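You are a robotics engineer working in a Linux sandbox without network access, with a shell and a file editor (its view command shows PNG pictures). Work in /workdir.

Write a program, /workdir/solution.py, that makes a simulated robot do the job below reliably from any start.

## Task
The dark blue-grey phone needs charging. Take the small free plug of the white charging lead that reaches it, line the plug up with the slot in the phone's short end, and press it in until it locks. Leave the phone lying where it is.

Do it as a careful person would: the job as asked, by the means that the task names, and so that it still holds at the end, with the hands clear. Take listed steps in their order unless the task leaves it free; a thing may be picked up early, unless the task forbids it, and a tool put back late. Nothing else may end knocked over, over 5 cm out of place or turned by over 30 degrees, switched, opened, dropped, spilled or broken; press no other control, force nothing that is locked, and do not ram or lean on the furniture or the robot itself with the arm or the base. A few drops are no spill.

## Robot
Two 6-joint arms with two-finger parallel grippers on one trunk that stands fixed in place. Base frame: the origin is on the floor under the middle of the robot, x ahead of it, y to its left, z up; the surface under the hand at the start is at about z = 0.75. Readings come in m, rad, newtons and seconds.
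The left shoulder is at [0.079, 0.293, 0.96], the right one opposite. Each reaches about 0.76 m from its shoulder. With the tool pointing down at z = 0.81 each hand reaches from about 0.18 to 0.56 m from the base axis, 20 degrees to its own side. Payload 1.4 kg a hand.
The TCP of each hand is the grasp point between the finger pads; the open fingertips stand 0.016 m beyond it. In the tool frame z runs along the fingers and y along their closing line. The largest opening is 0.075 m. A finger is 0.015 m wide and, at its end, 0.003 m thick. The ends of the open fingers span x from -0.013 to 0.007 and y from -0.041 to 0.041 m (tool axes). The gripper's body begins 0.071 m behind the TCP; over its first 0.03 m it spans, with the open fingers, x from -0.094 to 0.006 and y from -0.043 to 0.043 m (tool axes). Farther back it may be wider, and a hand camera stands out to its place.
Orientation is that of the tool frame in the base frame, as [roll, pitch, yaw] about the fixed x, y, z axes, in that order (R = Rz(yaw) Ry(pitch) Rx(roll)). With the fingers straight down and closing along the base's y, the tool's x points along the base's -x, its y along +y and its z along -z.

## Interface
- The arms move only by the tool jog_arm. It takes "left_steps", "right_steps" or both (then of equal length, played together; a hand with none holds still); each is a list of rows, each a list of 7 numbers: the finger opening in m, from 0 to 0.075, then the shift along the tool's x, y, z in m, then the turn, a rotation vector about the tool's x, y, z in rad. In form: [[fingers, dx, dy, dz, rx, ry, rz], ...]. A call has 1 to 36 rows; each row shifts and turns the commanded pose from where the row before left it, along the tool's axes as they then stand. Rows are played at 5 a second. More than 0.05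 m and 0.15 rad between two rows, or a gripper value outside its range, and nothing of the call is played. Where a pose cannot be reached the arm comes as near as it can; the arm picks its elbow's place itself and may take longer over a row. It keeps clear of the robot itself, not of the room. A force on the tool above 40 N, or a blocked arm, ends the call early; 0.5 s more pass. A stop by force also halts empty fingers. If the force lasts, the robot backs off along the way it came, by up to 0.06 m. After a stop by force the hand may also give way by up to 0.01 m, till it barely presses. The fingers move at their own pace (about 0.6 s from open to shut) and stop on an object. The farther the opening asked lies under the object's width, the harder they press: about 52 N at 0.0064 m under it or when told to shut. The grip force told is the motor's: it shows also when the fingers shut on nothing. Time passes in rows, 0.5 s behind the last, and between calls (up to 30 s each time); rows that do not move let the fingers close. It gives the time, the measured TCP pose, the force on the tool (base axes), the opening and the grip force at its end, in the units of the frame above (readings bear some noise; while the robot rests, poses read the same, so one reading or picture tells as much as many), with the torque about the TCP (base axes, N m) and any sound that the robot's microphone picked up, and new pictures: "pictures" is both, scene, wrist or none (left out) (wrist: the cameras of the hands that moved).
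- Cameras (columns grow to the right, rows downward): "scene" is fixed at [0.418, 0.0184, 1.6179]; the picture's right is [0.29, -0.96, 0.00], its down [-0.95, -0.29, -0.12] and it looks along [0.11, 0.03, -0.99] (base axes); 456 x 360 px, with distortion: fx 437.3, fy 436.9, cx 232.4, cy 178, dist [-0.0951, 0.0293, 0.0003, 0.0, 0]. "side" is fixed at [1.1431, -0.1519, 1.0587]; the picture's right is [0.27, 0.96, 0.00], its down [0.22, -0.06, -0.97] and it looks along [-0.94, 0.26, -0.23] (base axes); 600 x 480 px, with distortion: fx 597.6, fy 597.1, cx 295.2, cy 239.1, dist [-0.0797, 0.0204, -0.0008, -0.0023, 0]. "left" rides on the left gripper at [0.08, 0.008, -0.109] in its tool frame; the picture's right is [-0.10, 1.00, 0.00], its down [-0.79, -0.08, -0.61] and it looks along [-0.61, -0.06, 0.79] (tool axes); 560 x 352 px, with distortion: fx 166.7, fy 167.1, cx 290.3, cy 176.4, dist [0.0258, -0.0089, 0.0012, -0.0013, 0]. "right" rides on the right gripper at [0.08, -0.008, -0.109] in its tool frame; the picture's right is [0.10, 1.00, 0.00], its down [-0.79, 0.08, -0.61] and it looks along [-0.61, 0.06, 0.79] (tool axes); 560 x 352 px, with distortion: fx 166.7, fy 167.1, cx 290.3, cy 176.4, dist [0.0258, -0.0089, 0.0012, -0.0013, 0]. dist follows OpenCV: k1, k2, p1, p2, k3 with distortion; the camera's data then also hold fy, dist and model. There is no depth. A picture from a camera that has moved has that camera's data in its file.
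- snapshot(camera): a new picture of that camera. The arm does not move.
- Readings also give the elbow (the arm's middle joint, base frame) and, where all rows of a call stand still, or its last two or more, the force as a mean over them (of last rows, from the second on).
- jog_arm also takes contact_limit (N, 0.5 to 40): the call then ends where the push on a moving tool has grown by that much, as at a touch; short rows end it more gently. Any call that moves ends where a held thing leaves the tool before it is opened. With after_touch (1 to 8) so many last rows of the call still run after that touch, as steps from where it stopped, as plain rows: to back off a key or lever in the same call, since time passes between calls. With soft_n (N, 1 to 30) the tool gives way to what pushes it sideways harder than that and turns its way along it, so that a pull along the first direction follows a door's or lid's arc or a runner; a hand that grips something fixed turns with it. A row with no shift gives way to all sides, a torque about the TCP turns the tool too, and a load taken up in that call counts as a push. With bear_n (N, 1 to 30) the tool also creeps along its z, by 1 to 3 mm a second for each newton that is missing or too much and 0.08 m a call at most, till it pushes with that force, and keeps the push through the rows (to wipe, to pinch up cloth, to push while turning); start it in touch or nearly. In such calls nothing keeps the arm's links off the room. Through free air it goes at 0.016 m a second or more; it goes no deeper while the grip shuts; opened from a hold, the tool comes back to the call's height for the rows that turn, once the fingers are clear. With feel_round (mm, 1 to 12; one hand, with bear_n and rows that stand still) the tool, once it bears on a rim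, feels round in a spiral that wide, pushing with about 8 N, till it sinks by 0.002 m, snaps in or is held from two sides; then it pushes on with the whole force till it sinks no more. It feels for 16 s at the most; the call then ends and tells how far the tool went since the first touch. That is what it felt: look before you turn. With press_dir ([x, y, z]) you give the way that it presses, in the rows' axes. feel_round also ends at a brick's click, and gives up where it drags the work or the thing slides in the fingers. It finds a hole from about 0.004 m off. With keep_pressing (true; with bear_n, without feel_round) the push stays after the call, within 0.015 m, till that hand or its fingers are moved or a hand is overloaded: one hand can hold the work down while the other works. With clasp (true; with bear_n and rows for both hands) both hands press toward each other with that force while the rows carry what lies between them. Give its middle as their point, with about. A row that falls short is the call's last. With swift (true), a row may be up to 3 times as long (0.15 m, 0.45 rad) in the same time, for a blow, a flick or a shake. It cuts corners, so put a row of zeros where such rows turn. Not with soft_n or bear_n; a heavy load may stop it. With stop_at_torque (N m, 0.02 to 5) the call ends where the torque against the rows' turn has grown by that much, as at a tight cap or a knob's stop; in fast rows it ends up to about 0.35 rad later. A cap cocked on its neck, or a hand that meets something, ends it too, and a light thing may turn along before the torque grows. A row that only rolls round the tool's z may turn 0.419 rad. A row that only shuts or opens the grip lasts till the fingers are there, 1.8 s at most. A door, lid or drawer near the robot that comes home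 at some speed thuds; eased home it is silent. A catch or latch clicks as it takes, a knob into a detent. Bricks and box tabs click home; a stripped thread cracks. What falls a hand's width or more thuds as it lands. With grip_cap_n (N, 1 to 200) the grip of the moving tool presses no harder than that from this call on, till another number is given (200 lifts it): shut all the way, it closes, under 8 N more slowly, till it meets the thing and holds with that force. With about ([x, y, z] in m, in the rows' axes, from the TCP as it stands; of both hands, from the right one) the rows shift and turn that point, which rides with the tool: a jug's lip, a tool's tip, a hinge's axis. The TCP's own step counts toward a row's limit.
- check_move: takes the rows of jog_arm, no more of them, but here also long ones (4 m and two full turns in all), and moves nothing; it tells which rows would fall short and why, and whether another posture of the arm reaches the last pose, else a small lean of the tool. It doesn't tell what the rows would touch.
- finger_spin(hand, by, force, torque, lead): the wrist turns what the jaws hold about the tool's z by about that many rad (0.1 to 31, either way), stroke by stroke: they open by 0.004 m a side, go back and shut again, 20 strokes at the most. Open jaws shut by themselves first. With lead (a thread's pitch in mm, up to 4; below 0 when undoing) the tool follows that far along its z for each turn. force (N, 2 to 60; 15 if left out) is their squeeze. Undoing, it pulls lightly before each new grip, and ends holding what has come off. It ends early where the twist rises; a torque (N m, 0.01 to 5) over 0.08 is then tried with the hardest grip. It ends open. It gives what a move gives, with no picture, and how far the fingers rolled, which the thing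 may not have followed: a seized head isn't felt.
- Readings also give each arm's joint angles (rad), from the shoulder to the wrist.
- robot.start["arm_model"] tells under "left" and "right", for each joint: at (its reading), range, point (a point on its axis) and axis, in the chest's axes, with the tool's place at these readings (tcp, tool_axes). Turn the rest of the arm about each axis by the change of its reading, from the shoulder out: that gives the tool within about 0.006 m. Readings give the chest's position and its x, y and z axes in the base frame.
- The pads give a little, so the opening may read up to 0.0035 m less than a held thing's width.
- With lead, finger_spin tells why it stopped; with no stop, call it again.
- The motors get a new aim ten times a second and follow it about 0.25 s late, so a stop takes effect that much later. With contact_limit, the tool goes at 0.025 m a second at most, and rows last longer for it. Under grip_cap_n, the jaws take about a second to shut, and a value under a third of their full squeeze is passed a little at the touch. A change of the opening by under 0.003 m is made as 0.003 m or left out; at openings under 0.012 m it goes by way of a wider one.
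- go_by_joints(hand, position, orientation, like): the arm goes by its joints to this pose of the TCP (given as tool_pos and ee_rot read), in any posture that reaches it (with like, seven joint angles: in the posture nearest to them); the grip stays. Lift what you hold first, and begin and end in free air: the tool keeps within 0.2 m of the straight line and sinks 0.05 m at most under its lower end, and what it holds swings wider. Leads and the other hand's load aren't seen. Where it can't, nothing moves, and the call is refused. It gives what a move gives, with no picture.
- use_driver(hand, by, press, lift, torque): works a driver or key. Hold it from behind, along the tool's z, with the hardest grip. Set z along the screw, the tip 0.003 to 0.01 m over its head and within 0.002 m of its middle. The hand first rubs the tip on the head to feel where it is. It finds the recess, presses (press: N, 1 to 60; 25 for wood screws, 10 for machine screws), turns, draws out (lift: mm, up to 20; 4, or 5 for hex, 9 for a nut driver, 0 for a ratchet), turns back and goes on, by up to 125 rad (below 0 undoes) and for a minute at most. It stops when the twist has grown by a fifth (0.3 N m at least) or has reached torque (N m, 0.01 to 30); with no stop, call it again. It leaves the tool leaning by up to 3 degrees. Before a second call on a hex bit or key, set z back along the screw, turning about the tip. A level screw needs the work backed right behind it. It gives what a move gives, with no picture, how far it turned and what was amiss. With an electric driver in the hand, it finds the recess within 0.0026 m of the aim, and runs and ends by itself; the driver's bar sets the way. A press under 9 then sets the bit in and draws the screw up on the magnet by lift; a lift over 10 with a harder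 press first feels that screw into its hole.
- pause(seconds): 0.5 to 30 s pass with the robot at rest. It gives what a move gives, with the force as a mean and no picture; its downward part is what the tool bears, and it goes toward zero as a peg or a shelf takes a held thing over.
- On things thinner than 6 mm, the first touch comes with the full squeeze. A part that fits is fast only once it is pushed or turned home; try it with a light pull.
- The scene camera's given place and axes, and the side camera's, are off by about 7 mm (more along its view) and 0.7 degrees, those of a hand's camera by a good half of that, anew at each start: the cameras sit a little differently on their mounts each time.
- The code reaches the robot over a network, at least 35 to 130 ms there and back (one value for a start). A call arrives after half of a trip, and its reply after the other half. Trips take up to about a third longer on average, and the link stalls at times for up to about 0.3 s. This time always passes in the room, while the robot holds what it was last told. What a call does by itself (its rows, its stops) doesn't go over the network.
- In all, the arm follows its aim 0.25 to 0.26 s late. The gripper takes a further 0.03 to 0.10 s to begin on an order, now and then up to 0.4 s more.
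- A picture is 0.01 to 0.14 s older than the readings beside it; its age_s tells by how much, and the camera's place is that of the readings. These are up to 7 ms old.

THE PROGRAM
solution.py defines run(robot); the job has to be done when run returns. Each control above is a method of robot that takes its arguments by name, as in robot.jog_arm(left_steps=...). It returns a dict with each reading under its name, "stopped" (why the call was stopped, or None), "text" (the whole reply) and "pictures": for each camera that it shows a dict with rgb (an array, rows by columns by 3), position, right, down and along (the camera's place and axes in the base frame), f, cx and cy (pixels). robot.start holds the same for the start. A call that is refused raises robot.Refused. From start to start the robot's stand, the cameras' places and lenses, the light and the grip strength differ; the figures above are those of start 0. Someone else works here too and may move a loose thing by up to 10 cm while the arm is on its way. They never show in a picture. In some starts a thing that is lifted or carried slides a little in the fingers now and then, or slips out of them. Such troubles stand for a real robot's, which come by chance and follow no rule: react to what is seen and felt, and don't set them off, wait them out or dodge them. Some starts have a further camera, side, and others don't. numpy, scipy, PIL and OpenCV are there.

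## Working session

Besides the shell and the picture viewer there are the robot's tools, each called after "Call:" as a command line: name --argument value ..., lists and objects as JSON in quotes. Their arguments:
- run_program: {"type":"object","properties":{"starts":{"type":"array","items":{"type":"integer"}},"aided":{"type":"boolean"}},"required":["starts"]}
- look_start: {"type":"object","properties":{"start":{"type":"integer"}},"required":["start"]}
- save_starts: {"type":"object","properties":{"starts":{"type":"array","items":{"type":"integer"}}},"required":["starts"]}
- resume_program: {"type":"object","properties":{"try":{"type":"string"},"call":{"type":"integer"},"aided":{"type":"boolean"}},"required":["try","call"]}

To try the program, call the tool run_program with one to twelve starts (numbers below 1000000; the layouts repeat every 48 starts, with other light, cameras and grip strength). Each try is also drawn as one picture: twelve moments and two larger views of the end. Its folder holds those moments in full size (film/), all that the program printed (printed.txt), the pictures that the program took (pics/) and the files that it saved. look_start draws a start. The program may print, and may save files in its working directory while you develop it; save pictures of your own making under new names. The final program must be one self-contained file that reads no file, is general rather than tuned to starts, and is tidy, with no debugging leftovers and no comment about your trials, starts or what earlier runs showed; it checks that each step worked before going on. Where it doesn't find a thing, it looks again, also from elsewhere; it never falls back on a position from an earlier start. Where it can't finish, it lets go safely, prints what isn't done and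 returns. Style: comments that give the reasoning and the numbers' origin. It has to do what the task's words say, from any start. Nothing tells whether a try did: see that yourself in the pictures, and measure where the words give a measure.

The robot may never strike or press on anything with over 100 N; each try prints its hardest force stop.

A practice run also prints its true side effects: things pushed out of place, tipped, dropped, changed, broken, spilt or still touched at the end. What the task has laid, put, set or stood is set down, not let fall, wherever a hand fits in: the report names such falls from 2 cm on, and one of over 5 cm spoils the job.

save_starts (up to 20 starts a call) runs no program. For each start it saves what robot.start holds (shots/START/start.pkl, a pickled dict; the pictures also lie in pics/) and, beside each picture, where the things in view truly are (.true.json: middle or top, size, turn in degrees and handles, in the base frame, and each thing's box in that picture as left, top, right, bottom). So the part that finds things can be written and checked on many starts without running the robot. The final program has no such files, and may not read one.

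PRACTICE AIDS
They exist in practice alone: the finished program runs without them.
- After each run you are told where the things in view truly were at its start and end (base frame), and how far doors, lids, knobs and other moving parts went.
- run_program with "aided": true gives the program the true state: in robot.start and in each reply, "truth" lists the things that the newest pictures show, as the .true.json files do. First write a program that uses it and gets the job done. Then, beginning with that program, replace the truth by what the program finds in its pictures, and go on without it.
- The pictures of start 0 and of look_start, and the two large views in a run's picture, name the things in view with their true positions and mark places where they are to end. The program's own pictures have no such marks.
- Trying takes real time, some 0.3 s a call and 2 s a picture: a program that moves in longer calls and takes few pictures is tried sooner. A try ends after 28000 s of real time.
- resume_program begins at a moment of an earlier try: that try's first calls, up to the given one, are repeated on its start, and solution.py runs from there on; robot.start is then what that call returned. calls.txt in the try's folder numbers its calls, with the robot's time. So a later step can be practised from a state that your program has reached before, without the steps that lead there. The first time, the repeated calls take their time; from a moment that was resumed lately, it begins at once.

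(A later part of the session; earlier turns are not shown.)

```bash
cd /workdir; cat src/10_head.py src/50_job.py
```

```text
"""Plug the white charging lead into the phone.

The plug is picked up by its body, handed over by way of the table if only the
other arm can reach it, and brought to the phone's slot. One hand holds the
phone by its sides while the other feels the tip into the slot and presses it
home; whatever the phone has shifted by then is undone before it is let go. The
arms' readings are off by far more than the slot allows, so each hand finds its
true place from the phone's outline in its own camera.

Units are m, rad, N and s, except that angles of set poses are in degrees.
"""
import cv2
import numpy as np
from numpy.linalg import inv, norm
from scipy.spatial.transform import Rotation

TABLE = 0.75
UP = np.array([0.0, 0.0, 1.0])
HANDS = ("left", "right")

# Sizes as measured in the pictures. The phone's x axis runs from the slot to
# the camera end; the plug's x axis runs from the lead to the metal tip. Both
# frames lie on the table, under the middle of the thing.
PHONE_LENGTH, PHONE_WIDTH, PHONE_HEIGHT = 0.1466, 0.072, 0.0085
SLOT = np.array([-0.073, 0.0, 0.0042])
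PLUG_TIP = np.array([0.0165, 0.0, 0.0032])
PLUG_WIDTH = 0.012
METAL_LENGTH = 0.0065

# The corner of the fingertips that is lowest when the tool leans, in the tool
# frame. A hand's pose in this program is that of the tool, moved to this point.
FINGERTIP = np.array([0.005, 0.0, 0.016])
WIDE_OPEN = 0.075


# ---------------------------------------------------------------- geometry

def turn(vector):
    return cv2.Rodrigues(np.asarray(vector, float))[0]


def pose(position=(0, 0, 0), axes=np.eye(3)):
    matrix = np.eye(4)
    matrix[:3, :3], matrix[:3, 3] = axes, position
    return matrix


def nudge(change):
    """The pose for a shift and a rotation vector, given as six numbers."""
    return pose(change[:3], turn(change[3:]))


def difference(goal, now):
    """The shift and the rotation vector from one pose to another, in base axes."""
    rotation = Rotation.from_matrix(goal[:3, :3] @ now[:3, :3].T)
    return np.r_[goal[:3, 3] - now[:3, 3], rotation.as_rotvec()]


def moved(start, change):
    """The inverse of difference(): a pose shifted and turned in base axes."""
    return pose(start[:3, 3] + change[:3], turn(change[3:]) @ start[:3, :3])


def carry(frame, points):
    return np.asarray(points) @ frame[:3, :3].T + frame[:3, 3]


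def hand_pose(frame, place, lean, heading=0.0):
    """Fingertips at a place in a frame, pointing down and along its x axis.

    The lean from straight down puts the camera behind and below the fingers,
    where it sees the table ahead. The fingers close along the frame's y axis.
    """
    axes = Rotation.from_euler("yz", [-lean, heading], degrees=True).as_matrix()
    return frame @ pose(place, axes @ np.diag([-1.0, 1.0, -1.0]))


# ---------------------------------------------------------------- the job

# The lean of the tool, in degrees. More lean gives more reach, but from about 50
# on the hand's camera touches the table.
LEAN = 44.0
# The lean for a wide look: steep, yet enough to keep the fingers from hiding what lies ahead.
LOOKING_LEAN = 28.0
# The fingers take the plug this far behind its tip: on the body, and far enough
# back to stay clear of the phone when the plug is home.
GRIP_BEHIND_TIP = 0.0205
# Where the phone is held, from its middle towards the camera end: on the last of
# the straight sides, past the buttons and as far as can be from the other hand.
HOLD_AT = 0.054
# The height at which hand and camera clear the phone, and a slip of the plug is harmless.
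CARRY_HEIGHT = 0.035
# The plug meets the slot turned by this many degrees, corner first.
SLANT = 10.0
# The plug's catch gives at about 16 N. From 21 N on, an outstretched arm yields so
# far that the robot takes it for blocked.
PUSH = 19.0
ATTEMPTS = 10


class Job:
    def __init__(self, robot):
        self.world = World()
        self.body = Body(robot, self.world)
        self.plug_hand = self.phone_hand = None
        # Which hand holds the plug, and the pose of the plug's tip in that hand.
        self.carrier = self.tip_in_hand = None
        # The joint angles at which the phone is held, and the pose in which it was taken.
        self.hold = self.taken_at = None

    # -------- poses

    @property
    def phone(self):
        return self.world.frame("phone")

    @property
    def near_side(self):
        """1 if the phone's y axis points towards the robot, else -1."""
        return -np.sign(self.phone[0, 1])

    def grip_pose(self, hand, height=0.0):
        """Where a hand takes the plug as it lies now, or a pose above that."""
        lean = LEAN
        if hand == self.plug_hand:
            # Lean with the plug's nose, so that the plug is level at the usual lean.
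            lean += min(np.degrees(self.world.part("plug")[3]), 4)
        place = [PLUG_TIP[0] - GRIP_BEHIND_TIP, 0, self.world.plug_floor - TABLE + height]
        return hand_pose(self.world.level_frame("plug"), place, lean)

    def inserting_pose(self):
        """About where the hand is as the plug goes home."""
        return hand_pose(self.phone, SLOT * [1, 0, 0] - [GRIP_BEHIND_TIP, 0, 0], LEAN)

    def hold_pose(self, height=0.0, aside=0.0):
        return hand_pose(self.phone, [HOLD_AT, aside, height], LEAN, 180)

    def tip_at(self, offset, heading=0.0, pitch=0.0, roll=0.0):
        """The pose of the carrying hand that puts the plug's tip so far from the slot."""
        axes = Rotation.from_euler("xyz", [roll, -pitch, heading], degrees=True).as_matrix()
        return self.phone @ pose(SLOT + offset, axes) @ inv(self.tip_in_hand)

    def tip_now(self):
        """The carried plug's tip as seen from the slot, in the phone's axes."""
        return (inv(self.phone) @ self.body.where(self.carrier) @ self.tip_in_hand)[:3, 3] - SLOT

    def waiting_pose(self):
        """Where the plug is carried to: before the slot, or to a spot that both arms reach."""
        side = self.near_side
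        if self.carrier == self.plug_hand:
            return self.tip_at([-0.025, 0, CARRY_HEIGHT - SLOT[2]], -SLANT * side)
        return hand_pose(self.phone, [-0.05, 0.08 * side, CARRY_HEIGHT], LEAN, -75 * side)

    # -------- looking

    def raise_hand(self, hand, height=0.06):
        goal = self.body.where(hand)
        if goal[2, 3] < TABLE + 0.7 * height:
            goal[2, 3] = TABLE + height
            self.body.travel({hand: goal}, 0.06)

    def park(self):
        """Take the hands up and out to the sides, out of the work and the scene camera's view."""
        goals = {}
        for hand, side in zip(HANDS, (1, -1)):
            self.raise_hand(hand)
            goals[hand] = hand_pose(np.eye(4), [0.34, 0.27 * side, TABLE + 0.17], 25, -15 * side)
        self.body.travel(goals)

    def survey_by_hand(self, hand):
        """Search from 10 cm over the table, where a hand sees as finely as the scene camera."""
        body, arm = self.body, self.body.arms[hand]
        aside = 0.03 if hand == "left" else -0.03
        arm.told_opening = WIDE_OPEN
        # The phone stands out only where it is seen steeply, so try near and far.
        for ahead in (0.54, 0.64):
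            goal = hand_pose(np.eye(4), [ahead, aside, TABLE + 0.1], LOOKING_LEAN)
            body.travel({hand: arm.eased(goal)})
            view = body.hand_view(hand)
            found = view and self.world.survey(view, arm)
            if found:
                break
        self.park()
        return found

    def survey(self):
        """Find phone and plug from above, and share out the work between the hands."""
        self.park()
        if not (self.world.survey(self.body.view("scene")) or any(map(self.survey_by_hand, HANDS))):
            raise Setback("the phone or the plug is not to be seen")
        self.plug_hand, self.phone_hand = sorted(
            HANDS, key=lambda hand: self.body.arms[hand].shortfall(self.inserting_pose()))

    def hover_over_plug(self, hand):
        """Two looks from different heights, which also tell how the plug is tipped."""
        body, plug = self.body, self.world.level_frame("plug")
        # The first is steep, where the phone's back mirrors least, and from so far
        # back that all the phone shows: the picture begins 5.5 cm behind the fingertips.
        corners = carry(inv(plug) @ self.phone, PHONE_CORNERS)
        back = np.clip(-corners[:, 0].min() - 0.055, 0, 0.07)
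        body.arms[hand].told_opening = WIDE_OPEN
        body.travel({hand: body.arms[hand].eased(hand_pose(plug, [-back, 0, 0.07], LOOKING_LEAN))})
        body.look(hand, "plug")
        body.arms[hand].told_opening = 0.036
        body.travel({hand: self.grip_pose(hand, 0.05)}, 0.08)
        body.look(hand, "plug")

    # -------- the plug

    def grip_plug(self, hand):
        body, plug = self.body, self.world.part("plug")
        # Whatever the pictures say, the plug's nose cannot point into the table.
        plug[3] = max(plug[3], 0)
        body.travel({hand: self.grip_pose(hand, 0.012)}, 0.04)
        body.settle(hand, self.grip_pose(hand, 0.010), [0.002, 0.003, 0.005], 2)
        height = min(body.touch_down(hand, self.grip_pose(hand)) - 0.001, 0.002)
        body.settle(hand, self.grip_pose(hand, height), [0.0015, 0.003, 0.0025], 4)
        body.set_fingers(hand, 0.0)
        # The fingers centre the plug and turn it their way; the rest stays as it lay.
        tip = inv(body.where(hand)) @ self.world.frame("plug") @ pose(PLUG_TIP)
        ahead = tip[:3, 0] * [1, 0, 1] / norm(tip[[0, 2], 0])
        axes = np.c_[ahead, [0, 1, 0], np.cross(ahead, [0, 1, 0])]
        self.carrier, self.tip_in_hand = hand, pose(tip[:3, 3] * [1, 0, 1], axes)
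        self.check_grip()

    def check_grip(self):
        # The pads give by up to 3.5 mm; on the sleeve or on edge they would shut to 7 mm.
        if not PLUG_WIDTH - 0.0035 < self.body.arms[self.carrier].opening < PLUG_WIDTH + 0.001:
            raise Setback("the fingers do not hold the plug by its body")

    def carry_plug(self):
        body, hand = self.body, self.carrier
        if self.world.plug_depth() > -0.003:
            # The tip may still be in the mouth of the slot.
            body.travel({hand: self.tip_at([-0.012, 0, 0.001])}, 0.02)
        self.raise_hand(hand, CARRY_HEIGHT + self.world.plug_floor - TABLE)
        self.check_grip()
        body.travel({hand: self.waiting_pose()}, 0.08)
        self.check_grip()

    def lay_plug(self):
        """Set the plug down under the hand, and let go of it."""
        body, hand = self.body, self.carrier
        goal = body.where(hand)
        if goal[2, 3] > TABLE + 0.015:
            goal[2, 3] = TABLE + 0.012
            body.travel({hand: goal}, 0.04)
        goal[2, 3] = TABLE - 0.002
        body.touch_down(hand, goal)
        self.let_go_of_plug()

    def let_go_of_plug(self):
        hand = self.carrier
        self.body.relax(hand)
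        self.body.set_fingers(hand, 0.036)
        self.carrier = None
        self.raise_hand(hand, 0.05)

    # -------- the phone

    def hold_phone(self):
        """Take the phone by its sides at the camera end, and press it on the table."""
        body, hand = self.body, self.phone_hand
        arm, aside = body.arms[hand], 0.0
        arm.told_opening = WIDE_OPEN
        body.travel({hand: arm.eased(self.hold_pose(0.07))})
        body.look(hand, "phone")
        for _ in range(4):
            body.travel({hand: self.hold_pose(0.03, aside)}, 0.06)
            body.look(hand, "phone")
            # The open fingers clear the phone by only 1.5 mm a side.
            body.travel({hand: self.hold_pose(0.016, aside)}, 0.04)
            body.settle(hand, self.hold_pose(0.014, aside), [0.003, 0.0006, 0.003])
            body.touch_down(hand, self.hold_pose(0, aside))
            landed = (inv(self.phone) @ body.where(hand))[:3, 3]
            if landed[2] < PHONE_HEIGHT / 2:
                break
            # A finger stands on the phone's rim: aim off against the drift next time.
            aside = np.clip(aside - landed[1], -0.003, 0.003)
        opening = body.set_fingers(hand, 0.0)
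        self.hold, self.taken_at = arm.joints, body.where(hand)
        if abs(opening - PHONE_WIDTH + 0.001) > 0.003:
            raise Setback("the fingers do not hold the phone by its sides")
        self.ease_reach()
        body.play({hand: np.linspace(arm.told, self.holding(np.zeros(3)), 7)[1:]})
        # The grip has shifted the phone a little.
        self.world.doubt("phone", [0.002, 0.002, 0.02])

    def ease_reach(self):
        """If the plug's arm would be too straight at the slot, turn the phone by a few degrees.

        Each degree about the holding fingers gains 4 mm of reach and shifts the phone by 1 mm.
        """
        body, hand = self.body, self.phone_hand
        grip, step, angle = body.where(hand), -np.radians(self.near_side), 0.0
        things = ["phone", "plug"] if self.world.plug_depth() > 0 else ["phone"]
        while abs(angle) < np.radians(8):
            joints = body.joints_for(self.plug_hand, self.inserting_pose(), near=Arm.ELBOW_UP)
            if joints[Arm.ELBOW] > Arm.STEADY_ELBOW:
                break
            angle += step
            for thing in things:
                self.world.swing(thing, grip[:3, 3], step)
        if angle:
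            # Turn before bearing down, while the table's friction is small.
            self.hold = body.joints_for(hand, moved(grip, np.r_[0, 0, 0, angle * UP]))
            lightly = self.hold + body.yielding(hand, self.hold, -2 * UP)
            body.play({hand: np.linspace(body.arms[hand].told, lightly, 7)[1:]})

    def holding(self, push):
        """The command with which the phone is held against a push at its slot.

        The arms are far too soft to stand against a push unaided. The hand bears on
        the table with 13 N, whose friction takes a good part; it answers the rest.
        """
        body, hand = self.body, self.phone_hand
        answer, slot = -0.68 * push * [1, 1, 0], carry(self.phone, SLOT)
        return (self.hold + body.yielding(hand, self.hold, -13 * UP)
                + body.yielding(hand, self.hold, answer, slot))

    def let_go_of_phone(self):
        """Slide the phone back by the few mm and degrees that it has moved, and release it."""
        body, hand = self.body, self.phone_hand
        body.relax(hand)
        # Aimed 1 mm low, so that the phone stays on the table.
        body.settle(hand, pose(-0.001 * UP) @ self.taken_at, [0.002, 0.002, 0.004], 4)
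        body.set_fingers(hand, WIDE_OPEN)
        self.hold = None
        self.raise_hand(hand)

    # -------- plugging in

    def press(self, *stages):
        """Go through stages of (rows, angles, force), the plug's tip staying where it is.

        The angles are the plug's heading, pitch and roll; they and the force are in
        the phone's frame.
        """
        body, tip = self.body, self.tip_now()
        at = carry(self.phone, SLOT + tip)
        paths = {hand: [body.arms[hand].told] for hand in HANDS}
        for rows, angles, force in stages:
            joints = body.joints_for(self.plug_hand, self.tip_at(tip, *angles))
            push = self.phone[:3, :3] @ force
            ends = {self.plug_hand: joints + body.yielding(self.plug_hand, joints, push, at),
                    self.phone_hand: self.holding(push)}
            for hand, end in ends.items():
                paths[hand] += list(np.linspace(paths[hand][-1], end, rows + 1)[1:])
        body.play({hand: path[1:] for hand, path in paths.items()}, rest=False)
        self.check_grip()
        # The arms' give alone moves the reading by up to 22 mm ahead and 9 mm aside or up.
        if np.any(np.abs(self.tip_now()) > [0.028, 0.013, 0.013]):
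            raise Setback("the plug slid past the slot")

    def rock(self, rows, middle, swing, force, *then):
        """Rock the plug once round a direction under a steady force; more stages may follow."""
        quarters = np.array([(1, 0, 1), (0, -1, 0), (-1, 0, -1), (0, 1, 0)])
        self.press(*[(rows, middle + quarter * swing, force) for quarter in quarters], *then)

    def feel_into_slot(self):
        """Hook a corner of the tip into the slot, then swing the plug straight.

        The slot leaves a straight tip under 0.5 mm of play, finer than these arms
        can aim. A corner drops in from anywhere along the slot.
        """
        body, hand, side = self.body, self.plug_hand, self.near_side
        # Aim short of the slot's middle: from there a miss is made good by the slide.
        slant, aside = -SLANT * side, -0.0025 * side

        def nose_down(gap, height):
            return self.tip_at([-gap, aside, height], slant, -4)

        body.look(hand, "phone")
        body.travel({hand: nose_down(0.008, 0.009)}, 0.04)
        height = min(body.touch_down(hand, nose_down(0.008, -0.002)), 0.003)
        # How far the plug stands out of the fingers is known to 4 mm only.
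        for gap in (0.004, 0.0, -0.004):
            body.settle(hand, nose_down(gap, height - 0.003), [0.002, 0.0012, 0.003], 3)
        self.press((2, (slant, -4), (3, 0, -3)), (3, (slant, -4), (7, 0, -3)))
        # With the fingertips on the table, nodding takes the tip across the slot's height.
        for sideways in (0, 2):
            force = (6, sideways * side, -3)
            self.press((8, (slant, 6), force), (7, (slant, -3), force))
        # Slide the corner to the slot's end, which brings the whole tip before the slot,
        # and straighten by stages. Rocking frees the tip wherever it binds on the lips.
        for share, push, sideways in ((1, 5, 3), (1, 5, 4.5), (1, 5, 6), (0.7, 5, 6),
                                      (0.4, 5, 5), (0.2, 7, 4), (0, 10, 2)):
            self.rock(2, (share * slant, 0, 0), (0, 2, 4), (push, sideways * side, -0.7))

    def press_home(self):
        """Push harder and harder until the plug snaps in.

        It wedges half way unless it is straight to about a degree, which is finer than
        it can be aimed. So it is rocked through all directions near straight, and goes
        deeper each time it passes the right one. The push tips it down by 2 degrees.
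        """
        self.body.heard_snap = False
        # Calls end on a lighter push: at rest under the full one, the arm counts as blocked.
        lightly = (3, (0, 2), (13, 0, 0))
        self.press(lightly)
        for push, heading, nod in ((14, 0, 3), (16, 0, 3), (18, 0, 4), (PUSH, 0, 5),
                                   (PUSH, 2, 5), (PUSH, -2, 5), (PUSH, 0, 5)):
            self.rock(4, (heading, 2, 0), (1, nod, 1.5), (push, 0, 0), lightly)
            if self.body.heard_snap:
                break
        self.press((3, (0, 2), (push, 0, 0)), (8, (0, 2), (0, 0, 0)))

    def seated(self):
        """Whether the plug lies home, by the newest look and by ear."""
        depth = self.world.plug_depth()
        # The catch begins about half way in, and the pictures tell depth to about 1 mm.
        return depth > (METAL_LENGTH / 2 if self.body.heard_snap else METAL_LENGTH - 0.0012)

    def attempt(self):
        """Take the job from however things lie to its end."""
        self.survey()
        if self.body.arms[self.plug_hand].shortfall(self.grip_pose(self.plug_hand)) > max(
                0.001, self.body.arms[self.phone_hand].shortfall(self.grip_pose(self.phone_hand))):
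            self.hover_over_plug(self.phone_hand)
            self.grip_plug(self.phone_hand)
            self.carry_plug()
            self.lay_plug()
            self.survey()
        hand = self.plug_hand
        self.hover_over_plug(hand)
        if self.seated():
            return
        if self.world.plug_depth() > 0.0015:
            # It sticks in the slot, which has lined it up: grip it afresh and press on.
            self.hold_phone()
            self.world.doubt("plug", [0.002, 0.002, 0.02, 0.0])
            self.body.look(hand, "plug")
            self.grip_plug(hand)
        else:
            self.grip_plug(hand)
            self.carry_plug()
            self.hold_phone()
            self.feel_into_slot()
        self.press_home()
        self.let_go_of_plug()
        self.let_go_of_phone()
        if not self.body.heard_snap:
            raise Setback("the plug has not locked")
        self.survey()
        if not self.seated():
            raise Setback("the plug is not in the slot")

    def let_go(self):
        """After a setback: set the plug down, release the phone, and doubt the hands' errors."""
        if self.carrier:
            in_air = self.body.where(self.carrier)[2, 3] > TABLE + 0.02
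            if in_air and self.body.arms[self.carrier].opening > 0.002:
                self.body.travel({self.carrier: self.waiting_pose()}, 0.08)
                self.lay_plug()
            else:
                self.let_go_of_plug()
        if self.hold is not None:
            self.let_go_of_phone()
        for hand in HANDS:
            self.raise_hand(hand)
            self.world.restart(hand, 0.0)


def run(robot):
    job, trouble = Job(robot), None
    for _ in range(ATTEMPTS):
        try:
            if trouble:
                job.let_go()
            job.attempt()
            trouble = None
            break
        except Setback as setback:
            trouble = str(setback)
            print("Setback:", trouble)
    for _ in range(3):
        try:
            job.let_go()
            job.park()
            break
        except Setback as setback:
            print("Setback while clearing the hands:", setback)
    if trouble:
        print(f"Not done: the plug is not locked in the phone ({trouble}).")
    else:
        print("Plugged in.")
```

```bash
cd /workdir; cat src/30_world.py src/40_arm.py
```

```text
# ---------------------------------------------------------------- what is where

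class World:
    """A Kalman estimate of the things' places and of the robot's own errors.

    Its state holds the error of each arm's reading (an offset at each joint and
    a shift), the error of the scene camera's mount, the phone's x, y and
    heading, and the plug's x, y, heading and pitch.
    """

    PARTS = {"left": slice(0, 9), "right": slice(9, 18), "scene": slice(18, 24),
             "phone": slice(24, 27), "plug": slice(27, 31)}
    # For the arms, the stated 2 to 6 degrees lie mostly in the wrist; for the scene
    # camera, its stated errors; for the things, the coarseness of the search.
    ARM_DOUBT = np.array([0.012, 0.012, 0.015, 0.04, 0.04, 0.06, 0.007, 0.007, 0.007])
    DOUBT = {"left": ARM_DOUBT, "right": ARM_DOUBT, "scene": np.repeat([0.007, 0.012], 3),
             "phone": np.array([0.003, 0.003, 0.04]), "plug": np.array([0.002, 0.002, 0.12, 0.04])}

    def __init__(self):
        self.state = np.zeros(31)
        self.covariance = np.diag(np.concatenate([self.DOUBT[part] for part in self.PARTS]) ** 2)
        self.plug_floor = TABLE
        self.mounts, self.last_look = {}, {}

    def doubt(self, part, spread):
        """Allow that a part of the state has changed by about this much."""
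        where = self.PARTS[part]
        self.covariance[where, where] += np.diag(np.square(spread))

    def restart(self, part, values):
        where = self.PARTS[part]
        self.state[where] = values
        self.covariance[where, :] = self.covariance[:, where] = 0
        self.doubt(part, self.DOUBT[part])

    def swing(self, thing, pivot, angle):
        """Note that a thing was turned on the table about a point."""
        values = self.part(thing)
        values[:2] = pivot[:2] + turn(angle * UP)[:2, :2] @ (values[:2] - pivot[:2])
        values[2] += angle

    def part(self, name, state=None):
        return (self.state if state is None else state)[self.PARTS[name]]

    def frame(self, thing, state=None):
        values = self.part(thing, state)
        floor, pitch = (self.plug_floor, values[3]) if thing == "plug" else (TABLE, 0.0)
        # The lead can tip the plug's nose up, about the rear edge of its body.
        place = [*values[:2], floor + 0.008 * abs(pitch)]
        return pose(place, turn(values[2] * UP) @ turn([0, -pitch, 0]))

    def level_frame(self, thing):
        """A thing's frame without its pitch, on the table."""
        x, y, heading = self.part(thing)[:3]
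        return pose([x, y, TABLE], turn(heading * UP))

    def plug_depth(self):
        """How far the plug's tip is inside the slot; minus infinity unless it is lined up."""
        plug = inv(self.frame("phone")) @ self.frame("plug")
        depth, aside, _ = carry(plug, PLUG_TIP) - SLOT
        lined_up = abs(aside) < 0.006 and plug[0, 0] > np.cos(np.radians(20))
        return depth if lined_up and depth < 2 * METAL_LENGTH else -np.inf

    def truly(self, arm, state=None):
        """Where an arm's hand is, by its newest reading."""
        error = self.part(arm.hand, state)
        return pose(error[6:]) @ arm.forward(arm.joints + error[:6])[0]

    def match(self, view, thing, camera_of, least):
        """Take in one thing's outline, if enough of it fits."""
        if thing == "phone":
            outline = phone_outline
        else:
            outline = plug_body_outline if self.plug_depth() > -0.003 else plug_outline

        def seen_from(state):
            return inv(self.frame(thing, state)) @ camera_of(state)

        # The coarse search is random and can lock on a wrong edge: take the best of six.
        fits = [fit_outline(view, outline, seen_from, self.state, self.covariance, seed)
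                for seed in range(6)]
        state, covariance, share = max(fits, key=lambda fit: fit[2])
        if share >= least:
            self.state, self.covariance = state, (covariance + covariance.T) / 2
        return share >= least

    def place_from_above(self, view, thing, camera_of, values):
        """Start a thing's estimate where a search of a picture found it."""
        self.restart(thing, values)
        # What a camera shows is off by that camera's own error: tie the two together.
        point = self.frame(thing)[:3, 3]
        seen = carry(inv(camera_of(self.state)), point)
        unit = np.eye(len(self.state))
        tie = unit.copy()
        for k in range(self.PARTS["phone"].start):
            camera = camera_of(self.state + 1e-4 * unit[k])
            ray = camera[:3, :3] @ seen
            shifted = camera[:3, 3] + ray * (point[2] - camera[2, 3]) / ray[2]
            tie[self.PARTS[thing], k][:2] = (shifted - point)[:2] / 1e-4
        self.covariance = tie @ self.covariance @ tie.T
        return self.match(view, thing, camera_of, 0.5)

    def survey_phone(self, view, camera_of):
        # The whole outline scores about 0.9; parts of the robot reach 0.7.
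        score, place = find_phone(view, camera_of(self.state))
        if score < 0.72 or not self.place_from_above(view, "phone", camera_of, place):
            return False
        lead = camera_end_lead(view, inv(self.frame("phone")) @ camera_of(self.state))
        if lead < 0:
            self.part("phone")[2] += np.pi
        return abs(lead) > 0.06

    def survey_plug(self, view, camera_of):
        score, place = find_plug(view, camera_of(self.state))
        # A plug beside the phone lies half its width off, and one in the slot 10 mm.
        off_middle = np.abs(carry(inv(self.frame("phone")), [*place[:2], TABLE])[:2])
        on_phone = np.all(off_middle < [PHONE_LENGTH / 2 - 0.003, PHONE_WIDTH / 2 + 0.004])
        self.plug_floor = TABLE + PHONE_HEIGHT * on_phone
        # The plug scores about 0.8; bends and crossings of the lead reach 0.55.
        return score > 0.6 and self.place_from_above(view, "plug", camera_of, [*place, 0.03])

    def survey(self, view, arm=None):
        """Find phone and plug anew, in a picture of the scene camera or of this arm's."""
        def scene_camera(state):
            return view.pose @ nudge(self.part("scene", state))

        camera_of = self.hand_camera(arm, view) if arm else scene_camera
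        return self.survey_phone(view, camera_of) and self.survey_plug(view, camera_of)

    def calibrate(self, arm, view):
        """Find how a hand's camera really sits, from its wide open fingers."""
        stated = inv(arm.reading) @ view.pose
        change, _, share = fit_outline(view, finger_outline, lambda x: stated @ nudge(x),
                                       np.zeros(6), np.diag(np.repeat([0.004, 0.006], 3) ** 2))
        if share > 0.7:
            self.mounts[arm.hand] = stated @ nudge(change)
        return share > 0.7

    def hand_camera(self, arm, view):
        """Get ready for a hand's picture. Returns its camera's pose as a function of the state."""
        # Play in the gears changes the reading's error by some 2 mm with any move,
        # and by more as the posture changes.
        step = difference(arm.reading, self.last_look.get(arm.hand, arm.reading))
        way = norm(step[:3]) + 0.1 * norm(step[3:])
        self.doubt(arm.hand, min(0.15 + 1.5 * way, 0.45) * self.ARM_DOUBT)
        self.last_look[arm.hand] = arm.reading
        mount = self.mounts[arm.hand]
        view.hide_gripper(mount, arm.opening)
        return lambda state: self.truly(arm, state) @ mount

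    def see(self, arm, view, thing):
        """Take in a hand's picture. Returns whether the thing is where it was expected."""
        camera_of = self.hand_camera(arm, view)
        # The phone's long outline tells best where the hand is, so it always comes first.
        found = self.match(view, "phone", camera_of, 0.6)
        # A reading is off by some 2 cm at worst. If it seems far more, the phone has been moved.
        if norm((self.truly(arm) - arm.reading)[:2, 3]) > 0.035:
            return False
        return found if thing == "phone" else self.match(view, thing, camera_of, 0.5)


# ---------------------------------------------------------------- the arms

class Setback(Exception):
    """A step did not work; the job can be taken up again from a fresh look."""


class Arm:
    """One arm's kinematics, its newest reading, and what it was last told."""

    SHOULDER, ELBOW = 1, 2
    # N m per rad that the joints yield, and the rad by which friction holds each
    # back from its command; both measured by pressing on the table.
    STIFFNESS = np.array([80.0, 80, 80, 10, 10, 10])
    STICTION = np.array([0.004, 0.013, 0.005, 0.005, 0.006, 0.004])
    # Elbow angles: where the arm is straight; below which the joints' friction can read as
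    # 40 N; below which fine moves go astray; below which the arm is slow to come to rest.
    STRAIGHT_ELBOW, LEAST_ELBOW, STEADY_ELBOW, EASY_ELBOW = 0.25, 0.47, 0.72, 0.9
    ELBOW_UP = np.array([0, 0.9, 1.4, 0.6, 1.3, 0])
    # In the IK, a radian counts as much as this many metres.
    WEIGHTS = np.repeat([1, 0.08], 3)

    def __init__(self, hand, start):
        self.hand = hand
        model = start["arm_model"][hand]
        axes = Rotation.from_matrix(np.transpose(start["chest axes"])).as_matrix()
        chest = pose(start["chest position"], axes)
        self.real_joints = norm(model["axis"], axis=1) > 0.5
        self.zero, self.range, points, directions = (
            np.array(model[key], float)[self.real_joints]
            for key in ("at", "range", "point", "axis"))
        # Commands keep within range, and the goals of moves within the narrower limits.
        self.range[self.ELBOW, 0] = self.STRAIGHT_ELBOW
        self.range += [0.02, -0.02]
        self.limits = self.range + [0.03, -0.03]
        self.limits[self.ELBOW, 0] = self.LEAST_ELBOW
        self.points = carry(chest, points)
        self.directions = directions @ axes.T / norm(directions, axis=1)[:, None]
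        tool_axes = Rotation.from_matrix(np.transpose(model["tool_axes"])).as_matrix()
        self.zero_pose = chest @ pose(model["tcp"], tool_axes) @ pose(FINGERTIP)
        self.read(start)
        self.told, self.told_opening = self.joints, WIDE_OPEN

    def read(self, reply):
        axes = Rotation.from_euler("xyz", reply[self.hand + "_ee_rot"]).as_matrix()
        self.reading = pose(reply[self.hand + "_tool_pos"], axes) @ pose(FINGERTIP)
        self.opening = reply[self.hand + "_width"]
        # The pose is read more finely than the joints, so solve them from it.
        coarse = np.array(reply[self.hand + "_joint angles"])[self.real_joints]
        self.joints = self.inverse(self.reading, coarse, (coarse - 0.03, coarse + 0.03))

    def forward(self, joints):
        """The hand's pose at these joint angles, and its Jacobian."""
        link, points, directions = np.eye(4), [], []
        for point, direction, angle in zip(self.points, self.directions, joints - self.zero):
            points.append(carry(link, point))
            directions.append(link[:3, :3] @ direction)
            rotation = turn(direction * angle)
            link = link @ pose(point - rotation @ point, rotation)
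        hand = link @ self.zero_pose
        return hand, np.c_[np.cross(directions, hand[:3, 3] - points), directions].T

    def inverse(self, goal, joints, bounds=None, offsets=0.0):
        """The joint readings within bounds that come nearest to a pose, given their offsets."""
        low, high = self.limits.T if bounds is None else bounds
        for _ in range(50):
            joints = np.clip(joints, low, high)
            hand, jacobian = self.forward(joints + offsets)
            miss, jacobian = difference(goal, hand) * self.WEIGHTS, jacobian * self.WEIGHTS[:, None]
            for _ in range(2):
                step = np.linalg.solve(jacobian.T @ jacobian + 1e-5 * np.eye(6), jacobian.T @ miss)
                stuck = ((joints <= low) & (step < 0)) | ((joints >= high) & (step > 0))
                if not stuck.any():
                    break
                jacobian[:, stuck] = 0
            joints = joints + step / max(1, np.abs(step).max() / 0.2)
            if np.abs(step).max() < 2e-5:
                break
        return np.clip(joints, low, high)

    def farther(self, goal, by):
        outward = (goal[:3, 3] - self.points[0]) * [1, 1, 0]
        return pose(by * outward / norm(outward)) @ goal

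    def shortfall(self, goal):
        """By how much the arm would miss a pose, were it 15 mm farther from the shoulder."""
        goal = self.farther(goal, 0.015)
        reached = self.forward(self.inverse(goal, self.ELBOW_UP))[0]
        return norm(difference(goal, reached) * self.WEIGHTS)

    def eased(self, goal):
        """A pose drawn in towards the shoulder until the elbow is well bent."""
        for _ in range(16):
            if self.inverse(goal, self.ELBOW_UP)[self.ELBOW] < self.EASY_ELBOW:
                goal = self.farther(goal, -0.005)
        return goal

    def overcoming(self, step):
        """How far the command must lead the joints for them to make this step against friction."""
        lead = np.clip(self.told - self.joints, -self.STICTION - 0.012, self.STICTION + 0.012)
        way = np.sign(step)
        return np.where(np.abs(step) > 0.003, way * np.maximum(way * lead, self.STICTION), lead)

    def steps_to(self, joints, count):
        """The tool's steps, in its own axes, as the command goes evenly to these joints."""
        tools = [self.forward(between)[0] @ pose(-FINGERTIP)
                 for between in np.linspace(self.told, joints, count + 1)]
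        return np.array([difference(inv(before) @ after, np.eye(4))
                         for before, after in zip(tools, tools[1:])])

    def rows_needed(self, joints):
        # A row may go 0.05 m and 0.15 rad; leave a tenth to spare.
        sizes = norm(self.steps_to(joints, 6).reshape(-1, 2, 3), axis=2)
        return int(6 * np.max(sizes / [0.045, 0.135])) + 1

    def rows_to(self, joints, count):
        """Rows for jog_arm that take the command to these joint angles."""
        steps, self.told = self.steps_to(joints, count), joints
        return [[self.told_opening, *step] for step in steps.tolist()]


class Body:
    """Moves both hands by their true poses, as the world estimate gives them."""

    ROW_TIME, MOST_ROWS = 0.2, 36

    def __init__(self, robot, world):
        self.robot, self.world = robot, world
        self.arms = {hand: Arm(hand, robot.start) for hand in HANDS}
        self.heard_snap = False

    def where(self, hand):
        return self.world.truly(self.arms[hand])

    def joints_for(self, hand, goal, bounds=None, near=None):
        arm, error = self.arms[hand], self.world.part(hand)
        near = arm.joints if near is None else near
        return arm.inverse(pose(-error[6:]) @ goal, near, bounds, error[:6])

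    def yielding(self, hand, joints, force, at=None):
        """How far the command must lead the joints to press with a force at a point.

        Commanding a pose beyond the obstacle would bend the soft wrist; leading
        each joint by its own share leaves the hand's direction as it is.
        """
        error = self.world.part(hand)
        fingertips, jacobian = self.arms[hand].forward(joints + error[:6])
        lever = np.zeros(3) if at is None else at - error[6:] - fingertips[:3, 3]
        return jacobian.T @ np.r_[force, np.cross(lever, force)] / Arm.STIFFNESS

    def read(self, reply):
        for arm in self.arms.values():
            arm.read(reply)
        self.heard_snap |= "snap" in str(reply.get("heard"))

    def play(self, paths, rest=True):
        """Send lists of joint commands, one list for each hand. A stop is a setback."""
        paths = {hand: np.clip(path, *self.arms[hand].range.T) for hand, path in paths.items()}
        # Near full stretch the elbow swings far for a small step and needs time to come to rest.
        if rest and any(path[-1][Arm.ELBOW] < Arm.EASY_ELBOW for path in paths.values()):
            paths = {hand: [*path, *3 * [path[-1]]] for hand, path in paths.items()}
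        rows = {hand: [] for hand in paths}
        for targets in zip(*paths.values()):
            count = max(self.arms[hand].rows_needed(joints) for hand, joints in zip(paths, targets))
            for hand, joints in zip(paths, targets):
                rows[hand] += self.arms[hand].rows_to(joints, count)
        for first in range(0, max(map(len, rows.values())), self.MOST_ROWS):
            steps = {hand + "_steps": rows[hand][first:first + self.MOST_ROWS] for hand in rows}
            try:
                reply = self.robot.jog_arm(**steps)
            except self.robot.Refused as refusal:
                reply = dict(self.robot.pause(seconds=0.5), stopped=f"refused: {refusal}")
            self.read(reply)
            if reply["stopped"]:
                # After a stop the robot goes on from where it is, not from its command.
                for hand in rows:
                    self.arms[hand].told = self.arms[hand].joints
                raise Setback(reply["stopped"])

    def travel(self, goals, speed=0.15):
        """Take hands to their goals in straight lines."""
        ways = {hand: difference(goal, self.where(hand)) for hand, goal in goals.items()}
        longest = max(max(norm(way[:3]), 0.25 * norm(way[3:])) for way in ways.values())
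        shares = np.linspace(0, 1, int(longest / speed / self.ROW_TIME) + 2)[1:]
        paths = {hand: [] for hand in goals}
        for hand, way in ways.items():
            arm = self.arms[hand]
            start, joints = self.where(hand), arm.joints
            for share in shares:
                before = joints
                joints = self.joints_for(hand, moved(start, share * way), near=before)
                paths[hand].append(joints + arm.overcoming((joints - before) * len(shares)))
        self.play(paths)

    def settle(self, hand, goal, within, tries=6):
        """Work a hand onto a pose against the joints' friction.

        within is the allowed miss along the fingers' heading, across it, and in height.
        """
        arm = self.arms[hand]
        across = goal[:3, 1]
        axes = np.array([np.cross(across, UP), across, UP])
        for _ in range(tries):
            miss = difference(goal, self.where(hand))
            if np.all(np.abs(axes @ miss[:3]) < within) and norm(miss[3:]) < 0.02:
                return
            step = self.joints_for(hand, goal) - arm.joints
            if abs(step[Arm.SHOULDER]) < 0.008:
                # The shoulder sticks and then jumps by some mm: leave small steps to the others.
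                bounds = arm.limits.T.copy()
                bounds[:, Arm.SHOULDER] = arm.joints[Arm.SHOULDER]
                step = self.joints_for(hand, goal, bounds) - arm.joints
            # What a joint has not made good stays in its lead, so the misses add up till it moves.
            self.play({hand: [arm.joints + 0.8 * step + arm.overcoming(step)]})

    def touch_down(self, hand, goal):
        """Lower a hand from just above the table until it rests there.

        Returns how far above the goal that is, which is the estimate's error in height.
        """
        arm = self.arms[hand]
        joints = self.joints_for(hand, pose(-0.002 * UP) @ goal)
        lead = arm.overcoming(joints - arm.joints) + self.yielding(hand, joints, -0.7 * UP)
        # At 1 cm/s: a faster touch on the hard table jolts the arm into a force stop.
        way = norm((arm.forward(joints + lead)[0] - arm.forward(arm.told)[0])[:3, 3])
        rows = int(way / 0.01 / self.ROW_TIME) + 2
        self.play({hand: np.linspace(arm.told, joints + lead, rows + 1)[1:]})
        return self.where(hand)[2, 3] - goal[2, 3]

    def relax(self, hand):
        """Stop pressing, and stay."""
        arm = self.arms[hand]
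        self.play({hand: np.linspace(arm.told, arm.joints, 2 * arm.rows_needed(arm.joints))[1:]})

    def set_fingers(self, hand, opening):
        arm = self.arms[hand]
        arm.told_opening = opening
        self.play({hand: [arm.told] * 4})
        return arm.opening

    def view(self, camera):
        return View(self.robot.snapshot(camera=camera)["pictures"][camera])

    def hand_view(self, hand):
        """A picture from a hand at rest; None if its camera's mount cannot be made out."""
        # Hand and camera creep on for up to a second after the readings have come to rest.
        self.read(self.robot.pause(seconds=1.0))
        view = self.view(hand)
        known = hand in self.world.mounts or self.world.calibrate(self.arms[hand], view)
        return view if known else None

    def look(self, hand, thing):
        """Correct the estimate with a hand's picture of a thing."""
        for again in (False, True):
            if again:
                # From higher up and turned by 8 degrees, glare falls elsewhere.
                self.world.doubt(hand, World.ARM_DOUBT)
                self.travel({hand: moved(self.where(hand), np.r_[0.02 * UP, 0.14 * UP])}, 0.06)
            view = self.hand_view(hand)
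            if view and self.world.see(self.arms[hand], view, thing):
                return
        raise Setback(f"the {hand} camera does not show the {thing} where it was")
```

```bash
cd /workdir; cat dev/build.sh; echo ----; cat dev/j6.py; echo ----; ls runs | tail -30
```

```text
#!/bin/bash
# build.sh final | dev | fault [KINDS] | resume CKFILE EXPERIMENT.py
cd /workdir; cat src/*.py > solution.py
[ "$1" = final ] || cat dev/debug.py >> solution.py
if [ "$1" = fault ]; then echo "KINDS='$2'.split()" >> solution.py; cat dev/fault.py >> solution.py; fi
if [ "$1" = resume ]; then python3 -c "
import base64,sys; print('import base64; RESUME=base64.b64decode(%r)'%base64.b64encode(open('$2','rb').read()))" >> solution.py; cat $3 >> solution.py; fi
python3 -c "import ast;ast.parse(open('solution.py').read())"
----
import glob,re,sys,collections,numpy as np
rows=[]
for d in sorted(x for p in sys.argv[1:] for x in glob.glob(f'runs/{p}_*')):
    seq=[]; home=False; after=[]; snap=None
    for l in open(d+'/trace.txt'):
        if l.startswith('press_home'): home=True; seq=[]; after=[]
        if l.startswith('let_go'): home=False
        m=re.search(r'T tip \[(\S+) ',l)
        if m and home: seq.append(m[1]+('*' if 'snap' in l else ''))
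        elif m and seq: after.append(float(m[1]))
    if after: rows.append((round(np.mean(after),1),d[5:],' '.join(seq)))
print(len(rows),np.percentile([r[0] for r in rows],[0,10,50,90,100]))
for r in sorted(rows)[:8]: print(*r)
----
056_start17
057_start288
057_start289
057_start290
057_start291
057_start292
057_start293
057_start295
057_start298
057_start300
057_start303
057_start305
057_start308
058_start156743
058_start213458
058_start311229
058_start39971
058_start402113
058_start520386
058_start58204
058_start667790
058_start734561
058_start845902
058_start91827
058_start978015
059_start402113
060_start402113
061_start402113
062_start402113
063_start402113
```

```bash
cd /workdir; cat dev/debug.py; echo ----; python3 dev/j6.py 044 047 048 052 053; ls runs/058_start402113 runs/059_start402113 runs/060_start402113 runs/061_start402113 runs/062_start402113 runs/063_start402113 | head -120
```

```text
# ================= dev only: logging =================
import pickle, functools, traceback
LOG=[]; TXT=[]; CUR={'job':None,'T':{},'n':0}
def say(*a): TXT.append(' '.join(str(x) for x in a))
def f1(v,k=1e3): return '['+' '.join(f'{x*k:.1f}' for x in v)+']'
def truth_line():
    T=CUR['T']; a,p=T.get('phone lead plug'),T.get('phone')
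    if not a or not p: return ''
    P=pose([*p['centre'][:2],TABLE],turn(np.radians(p['yaw']+270)*UP))
    y,t=np.radians(a['yaw']+90),np.radians(a['tilt']-90); tip=np.array(a['centre'])+.0165*np.array([np.cos(y)*np.cos(t),np.sin(y)*np.cos(t),np.sin(t)])
    return f"T tip {f1(carry(inv(P),tip)-SLOT)} y{(a['yaw']-p['yaw'])%360-180:.0f} p{a['tilt']-90:.0f} ph {f1(p['centre'])} {p['yaw']%360-180:.0f} {p.get('tilt')} z{a['foot_top_z'][0]*1e3-750:.0f}-{a['foot_top_z'][1]*1e3-750:.0f}/{p['foot_top_z'][1]*1e3-750:.0f}"
class Spy:
    def __init__(s,r): s.r=r; s.start=r.start; s.Refused=r.Refused; s.up(r.start)
    def up(s,r):
        for t in r.get('truth',[]): CUR['T'][t['name']]=t
    def __getattr__(s,name):
        def call(**k):
            r=getattr(s.r,name)(**k); s.up(r); CUR['n']+=1; job=CUR['job']
            LOG.append((name,k,dict(r,T=dict(CUR['T']),state=job and job.world.state.copy())))
            if name=='jog_arm':
                o=[]
                for h in HANDS:
                    if h+'_steps' in k:
                        a=job.body.arms[h]; a.read(r); W=inv(job.phone)@job.body.where(h); e=Rotation.from_matrix(W[:3,:3]@np.diag([-1.,1,-1])).as_euler('yxz',degrees=True)
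                        o.append(f"{h[0]}{len(k[h+'_steps'])} {f1(W[:3,3])} l{-e[0]:.1f} r{e[1]:.1f} h{e[2]:.1f} lead {(1e3*(a.told-a.joints)).round().astype(int)} d{norm(a.forward(a.told)[0][:3,3]-a.reading[:3,3])*1e3:.0f} q3 {a.joints[2]:.2f} F{r[h+'_wrist_force']} w{a.opening*1e3:.1f}".replace(', ',' '))
                if job.carrier and job.tip_in_hand is not None: o.append('tip '+f1(job.tip_now()))
                say(f"  {CUR['n']:3} t{r['t']:.0f}",*o,truth_line(),*[l for l in r['text'].split('\n') if not l.startswith(('left_','right_','chest','t:','left joints','right joints','stops so'))])
            else: say(f"  {CUR['n']:3}",name,k)
            return r
        return call
def traced(cls,name,show=False,keep=False):
    f=getattr(cls,name)
    @functools.wraps(f)
    def g(self,*a,**k):
        say(name,*[str(x).replace('np.float64','').replace('array','') for x in a[-1:] if isinstance(x,(str,tuple))])
        if keep:
            j=CUR['job']; r,j.body.robot=j.body.robot,None
            pickle.dump((j,CUR['n'],CUR['T']),open(f"ck_{CUR['n']:03}_{name}.pkl",'wb')) if False else open(f"ck_{CUR['n']:03}_{name}.pkl",'wb').write(freeze(j)); j.body.robot=r
        r=f(self,*a,**k)
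        if show: say('     ->',r)
        return r
    setattr(cls,name,g)
def freeze(j):
    d=lambda o,skip=():{k:v for k,v in vars(o).items() if k not in skip}
    return pickle.dumps((d(j,('world','body')),d(j.world),{h:d(a) for h,a in j.body.arms.items()},CUR['n'],CUR['T']))
def thaw(robot,blob):
    j=Job(robot); a,w,arms,CUR['n'],T=pickle.loads(blob); vars(j).update(a); vars(j.world).update(w); CUR['T']={**T,**CUR['T']}
    for h in arms: vars(j.body.arms[h]).update(arms[h]); j.body.arms[h].read(robot.start)
    return j
for n in [n for n,v in vars(Job).items() if callable(v) and not n.startswith('_') and not n.endswith(('_pose','tip_at','tip_now','check_grip','holding','find','rock'))]:
    traced(Job,n,keep=n in('hold_phone','feel_into_slot','press_home','grip_plug','carry_plug'))
traced(Body,'settle'); traced(Job,'seated',True); traced(Body,'touch_down')
_fit=fit_outline
BEST=[]
def fit_outline(view,outline,cam_of,x,C,seed=0):
    r0=_fit(view,outline,cam_of,x,C,seed)
    if seed==0: BEST.clear()
    BEST.append(r0)
    if len(x)>6 and seed<5: return r0
    r=max(BEST,key=lambda f:f[2])
    say('      fit',outline.__name__,f'{r[2]:.2f}',f'{min(b[2] for b in BEST):.2f}',f"depth {CUR['job'].world.plug_depth()*1e3:.1f}",*([' '.join(h[0].upper()+f1((e:=difference(CUR['job'].world.truly(a,r[0]),a.reading))[:3])+f1(e[3:],57.3) for h,a in CUR['job'].body.arms.items())+f" ph {f1(r[0][24:26])} {r[0][26]*57.3:.1f} plug {f1(r[0][27:29])}{f1(r[0][29:],57.3)}"] if len(x)>6 else [f1(r[0])])); return r0
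_init=Job.__init__
def init(self,robot): _init(self,robot); CUR['job']=self
Job.__init__=init
_run=run
def run(robot):
    try:
        if 'RESUME' in globals(): experiment(thaw(Spy(robot),RESUME))
        else: _run(Spy(robot))
    except Exception: say(traceback.format_exc()); print(traceback.format_exc()[-600:])
    finally:
        open('trace.txt','w').write('\n'.join(TXT)+'\n'); pickle.dump(LOG,open('log.pkl','wb'))
----
runs/058_start402113:
calls.txt
film
film.png
pics
printed.txt
solution.py

runs/059_start402113:
calls.txt
film
film.png
printed.txt
solution.py

runs/060_start402113:
calls.txt
film
film.png
printed.txt
solution.py

runs/061_start402113:
calls.txt
film
film.png
printed.txt
solution.py

runs/062_start402113:
calls.txt
ck_008_grip_plug.pkl
ck_012_carry_plug.pkl
ck_027_grip_plug.pkl
ck_031_carry_plug.pkl
ck_033_hold_phone.pkl
ck_044_feel_into_slot.pkl
ck_067_press_home.pkl
film
film.png
log.pkl
pics
printed.txt
solution.py
trace.txt

runs/063_start402113:
calls.txt
film
film.png
pics
printed.txt
solution.pyTraceback (most recent call last):
  File "/workdir/dev/j6.py", line 5, in <module>
    for l in open(d+'/trace.txt'):
             ~~~~^^^^^^^^^^^^^^^^
FileNotFoundError: [Errno 2] No such file or directory: 'runs/052_start200/trace.txt'
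```

```bash
cd /workdir; cat runs/058_start402113/calls.txt | cut -c1-260 | tail -40; cat runs/058_start402113/printed.txt
```

```text
49 85.5 s snapshot
50 87.3 s jog_arm
51 90.3 s jog_arm
52 91.1 s jog_arm
53 91.9 s jog_arm
54 92.8 s jog_arm
55 93.6 s jog_arm
56 94.4 s jog_arm
57 95.3 s jog_arm
58 96.1 s jog_arm
59 97.6 s jog_arm
60 101.3 s jog_arm
61 105.0 s jog_arm
62 107.2 s jog_arm
63 109.3 s jog_arm
64 111.5 s jog_arm
65 113.7 s jog_arm
66 115.9 s jog_arm
67 118.1 s jog_arm
68 120.3 s jog_arm
69 121.6 s jog_arm
70 126.0 s jog_arm
71 130.5 s jog_arm
72 135.0 s jog_arm
73 139.4 s jog_arm
74 143.9 s jog_arm
75 146.7 s jog_arm
76 147.4 s jog_arm
77 149.0 s jog_arm
78 150.4 s jog_arm
79 152.2 s jog_arm
80 153.6 s jog_arm
81 154.9 s jog_arm
82 156.3 s jog_arm
83 157.7 s jog_arm
84 159.7 s jog_arm
85 161.9 s jog_arm
86 165.1 s jog_arm
87 165.1 s snapshot
88 167.5 s jog_arm
Plugged in.
```

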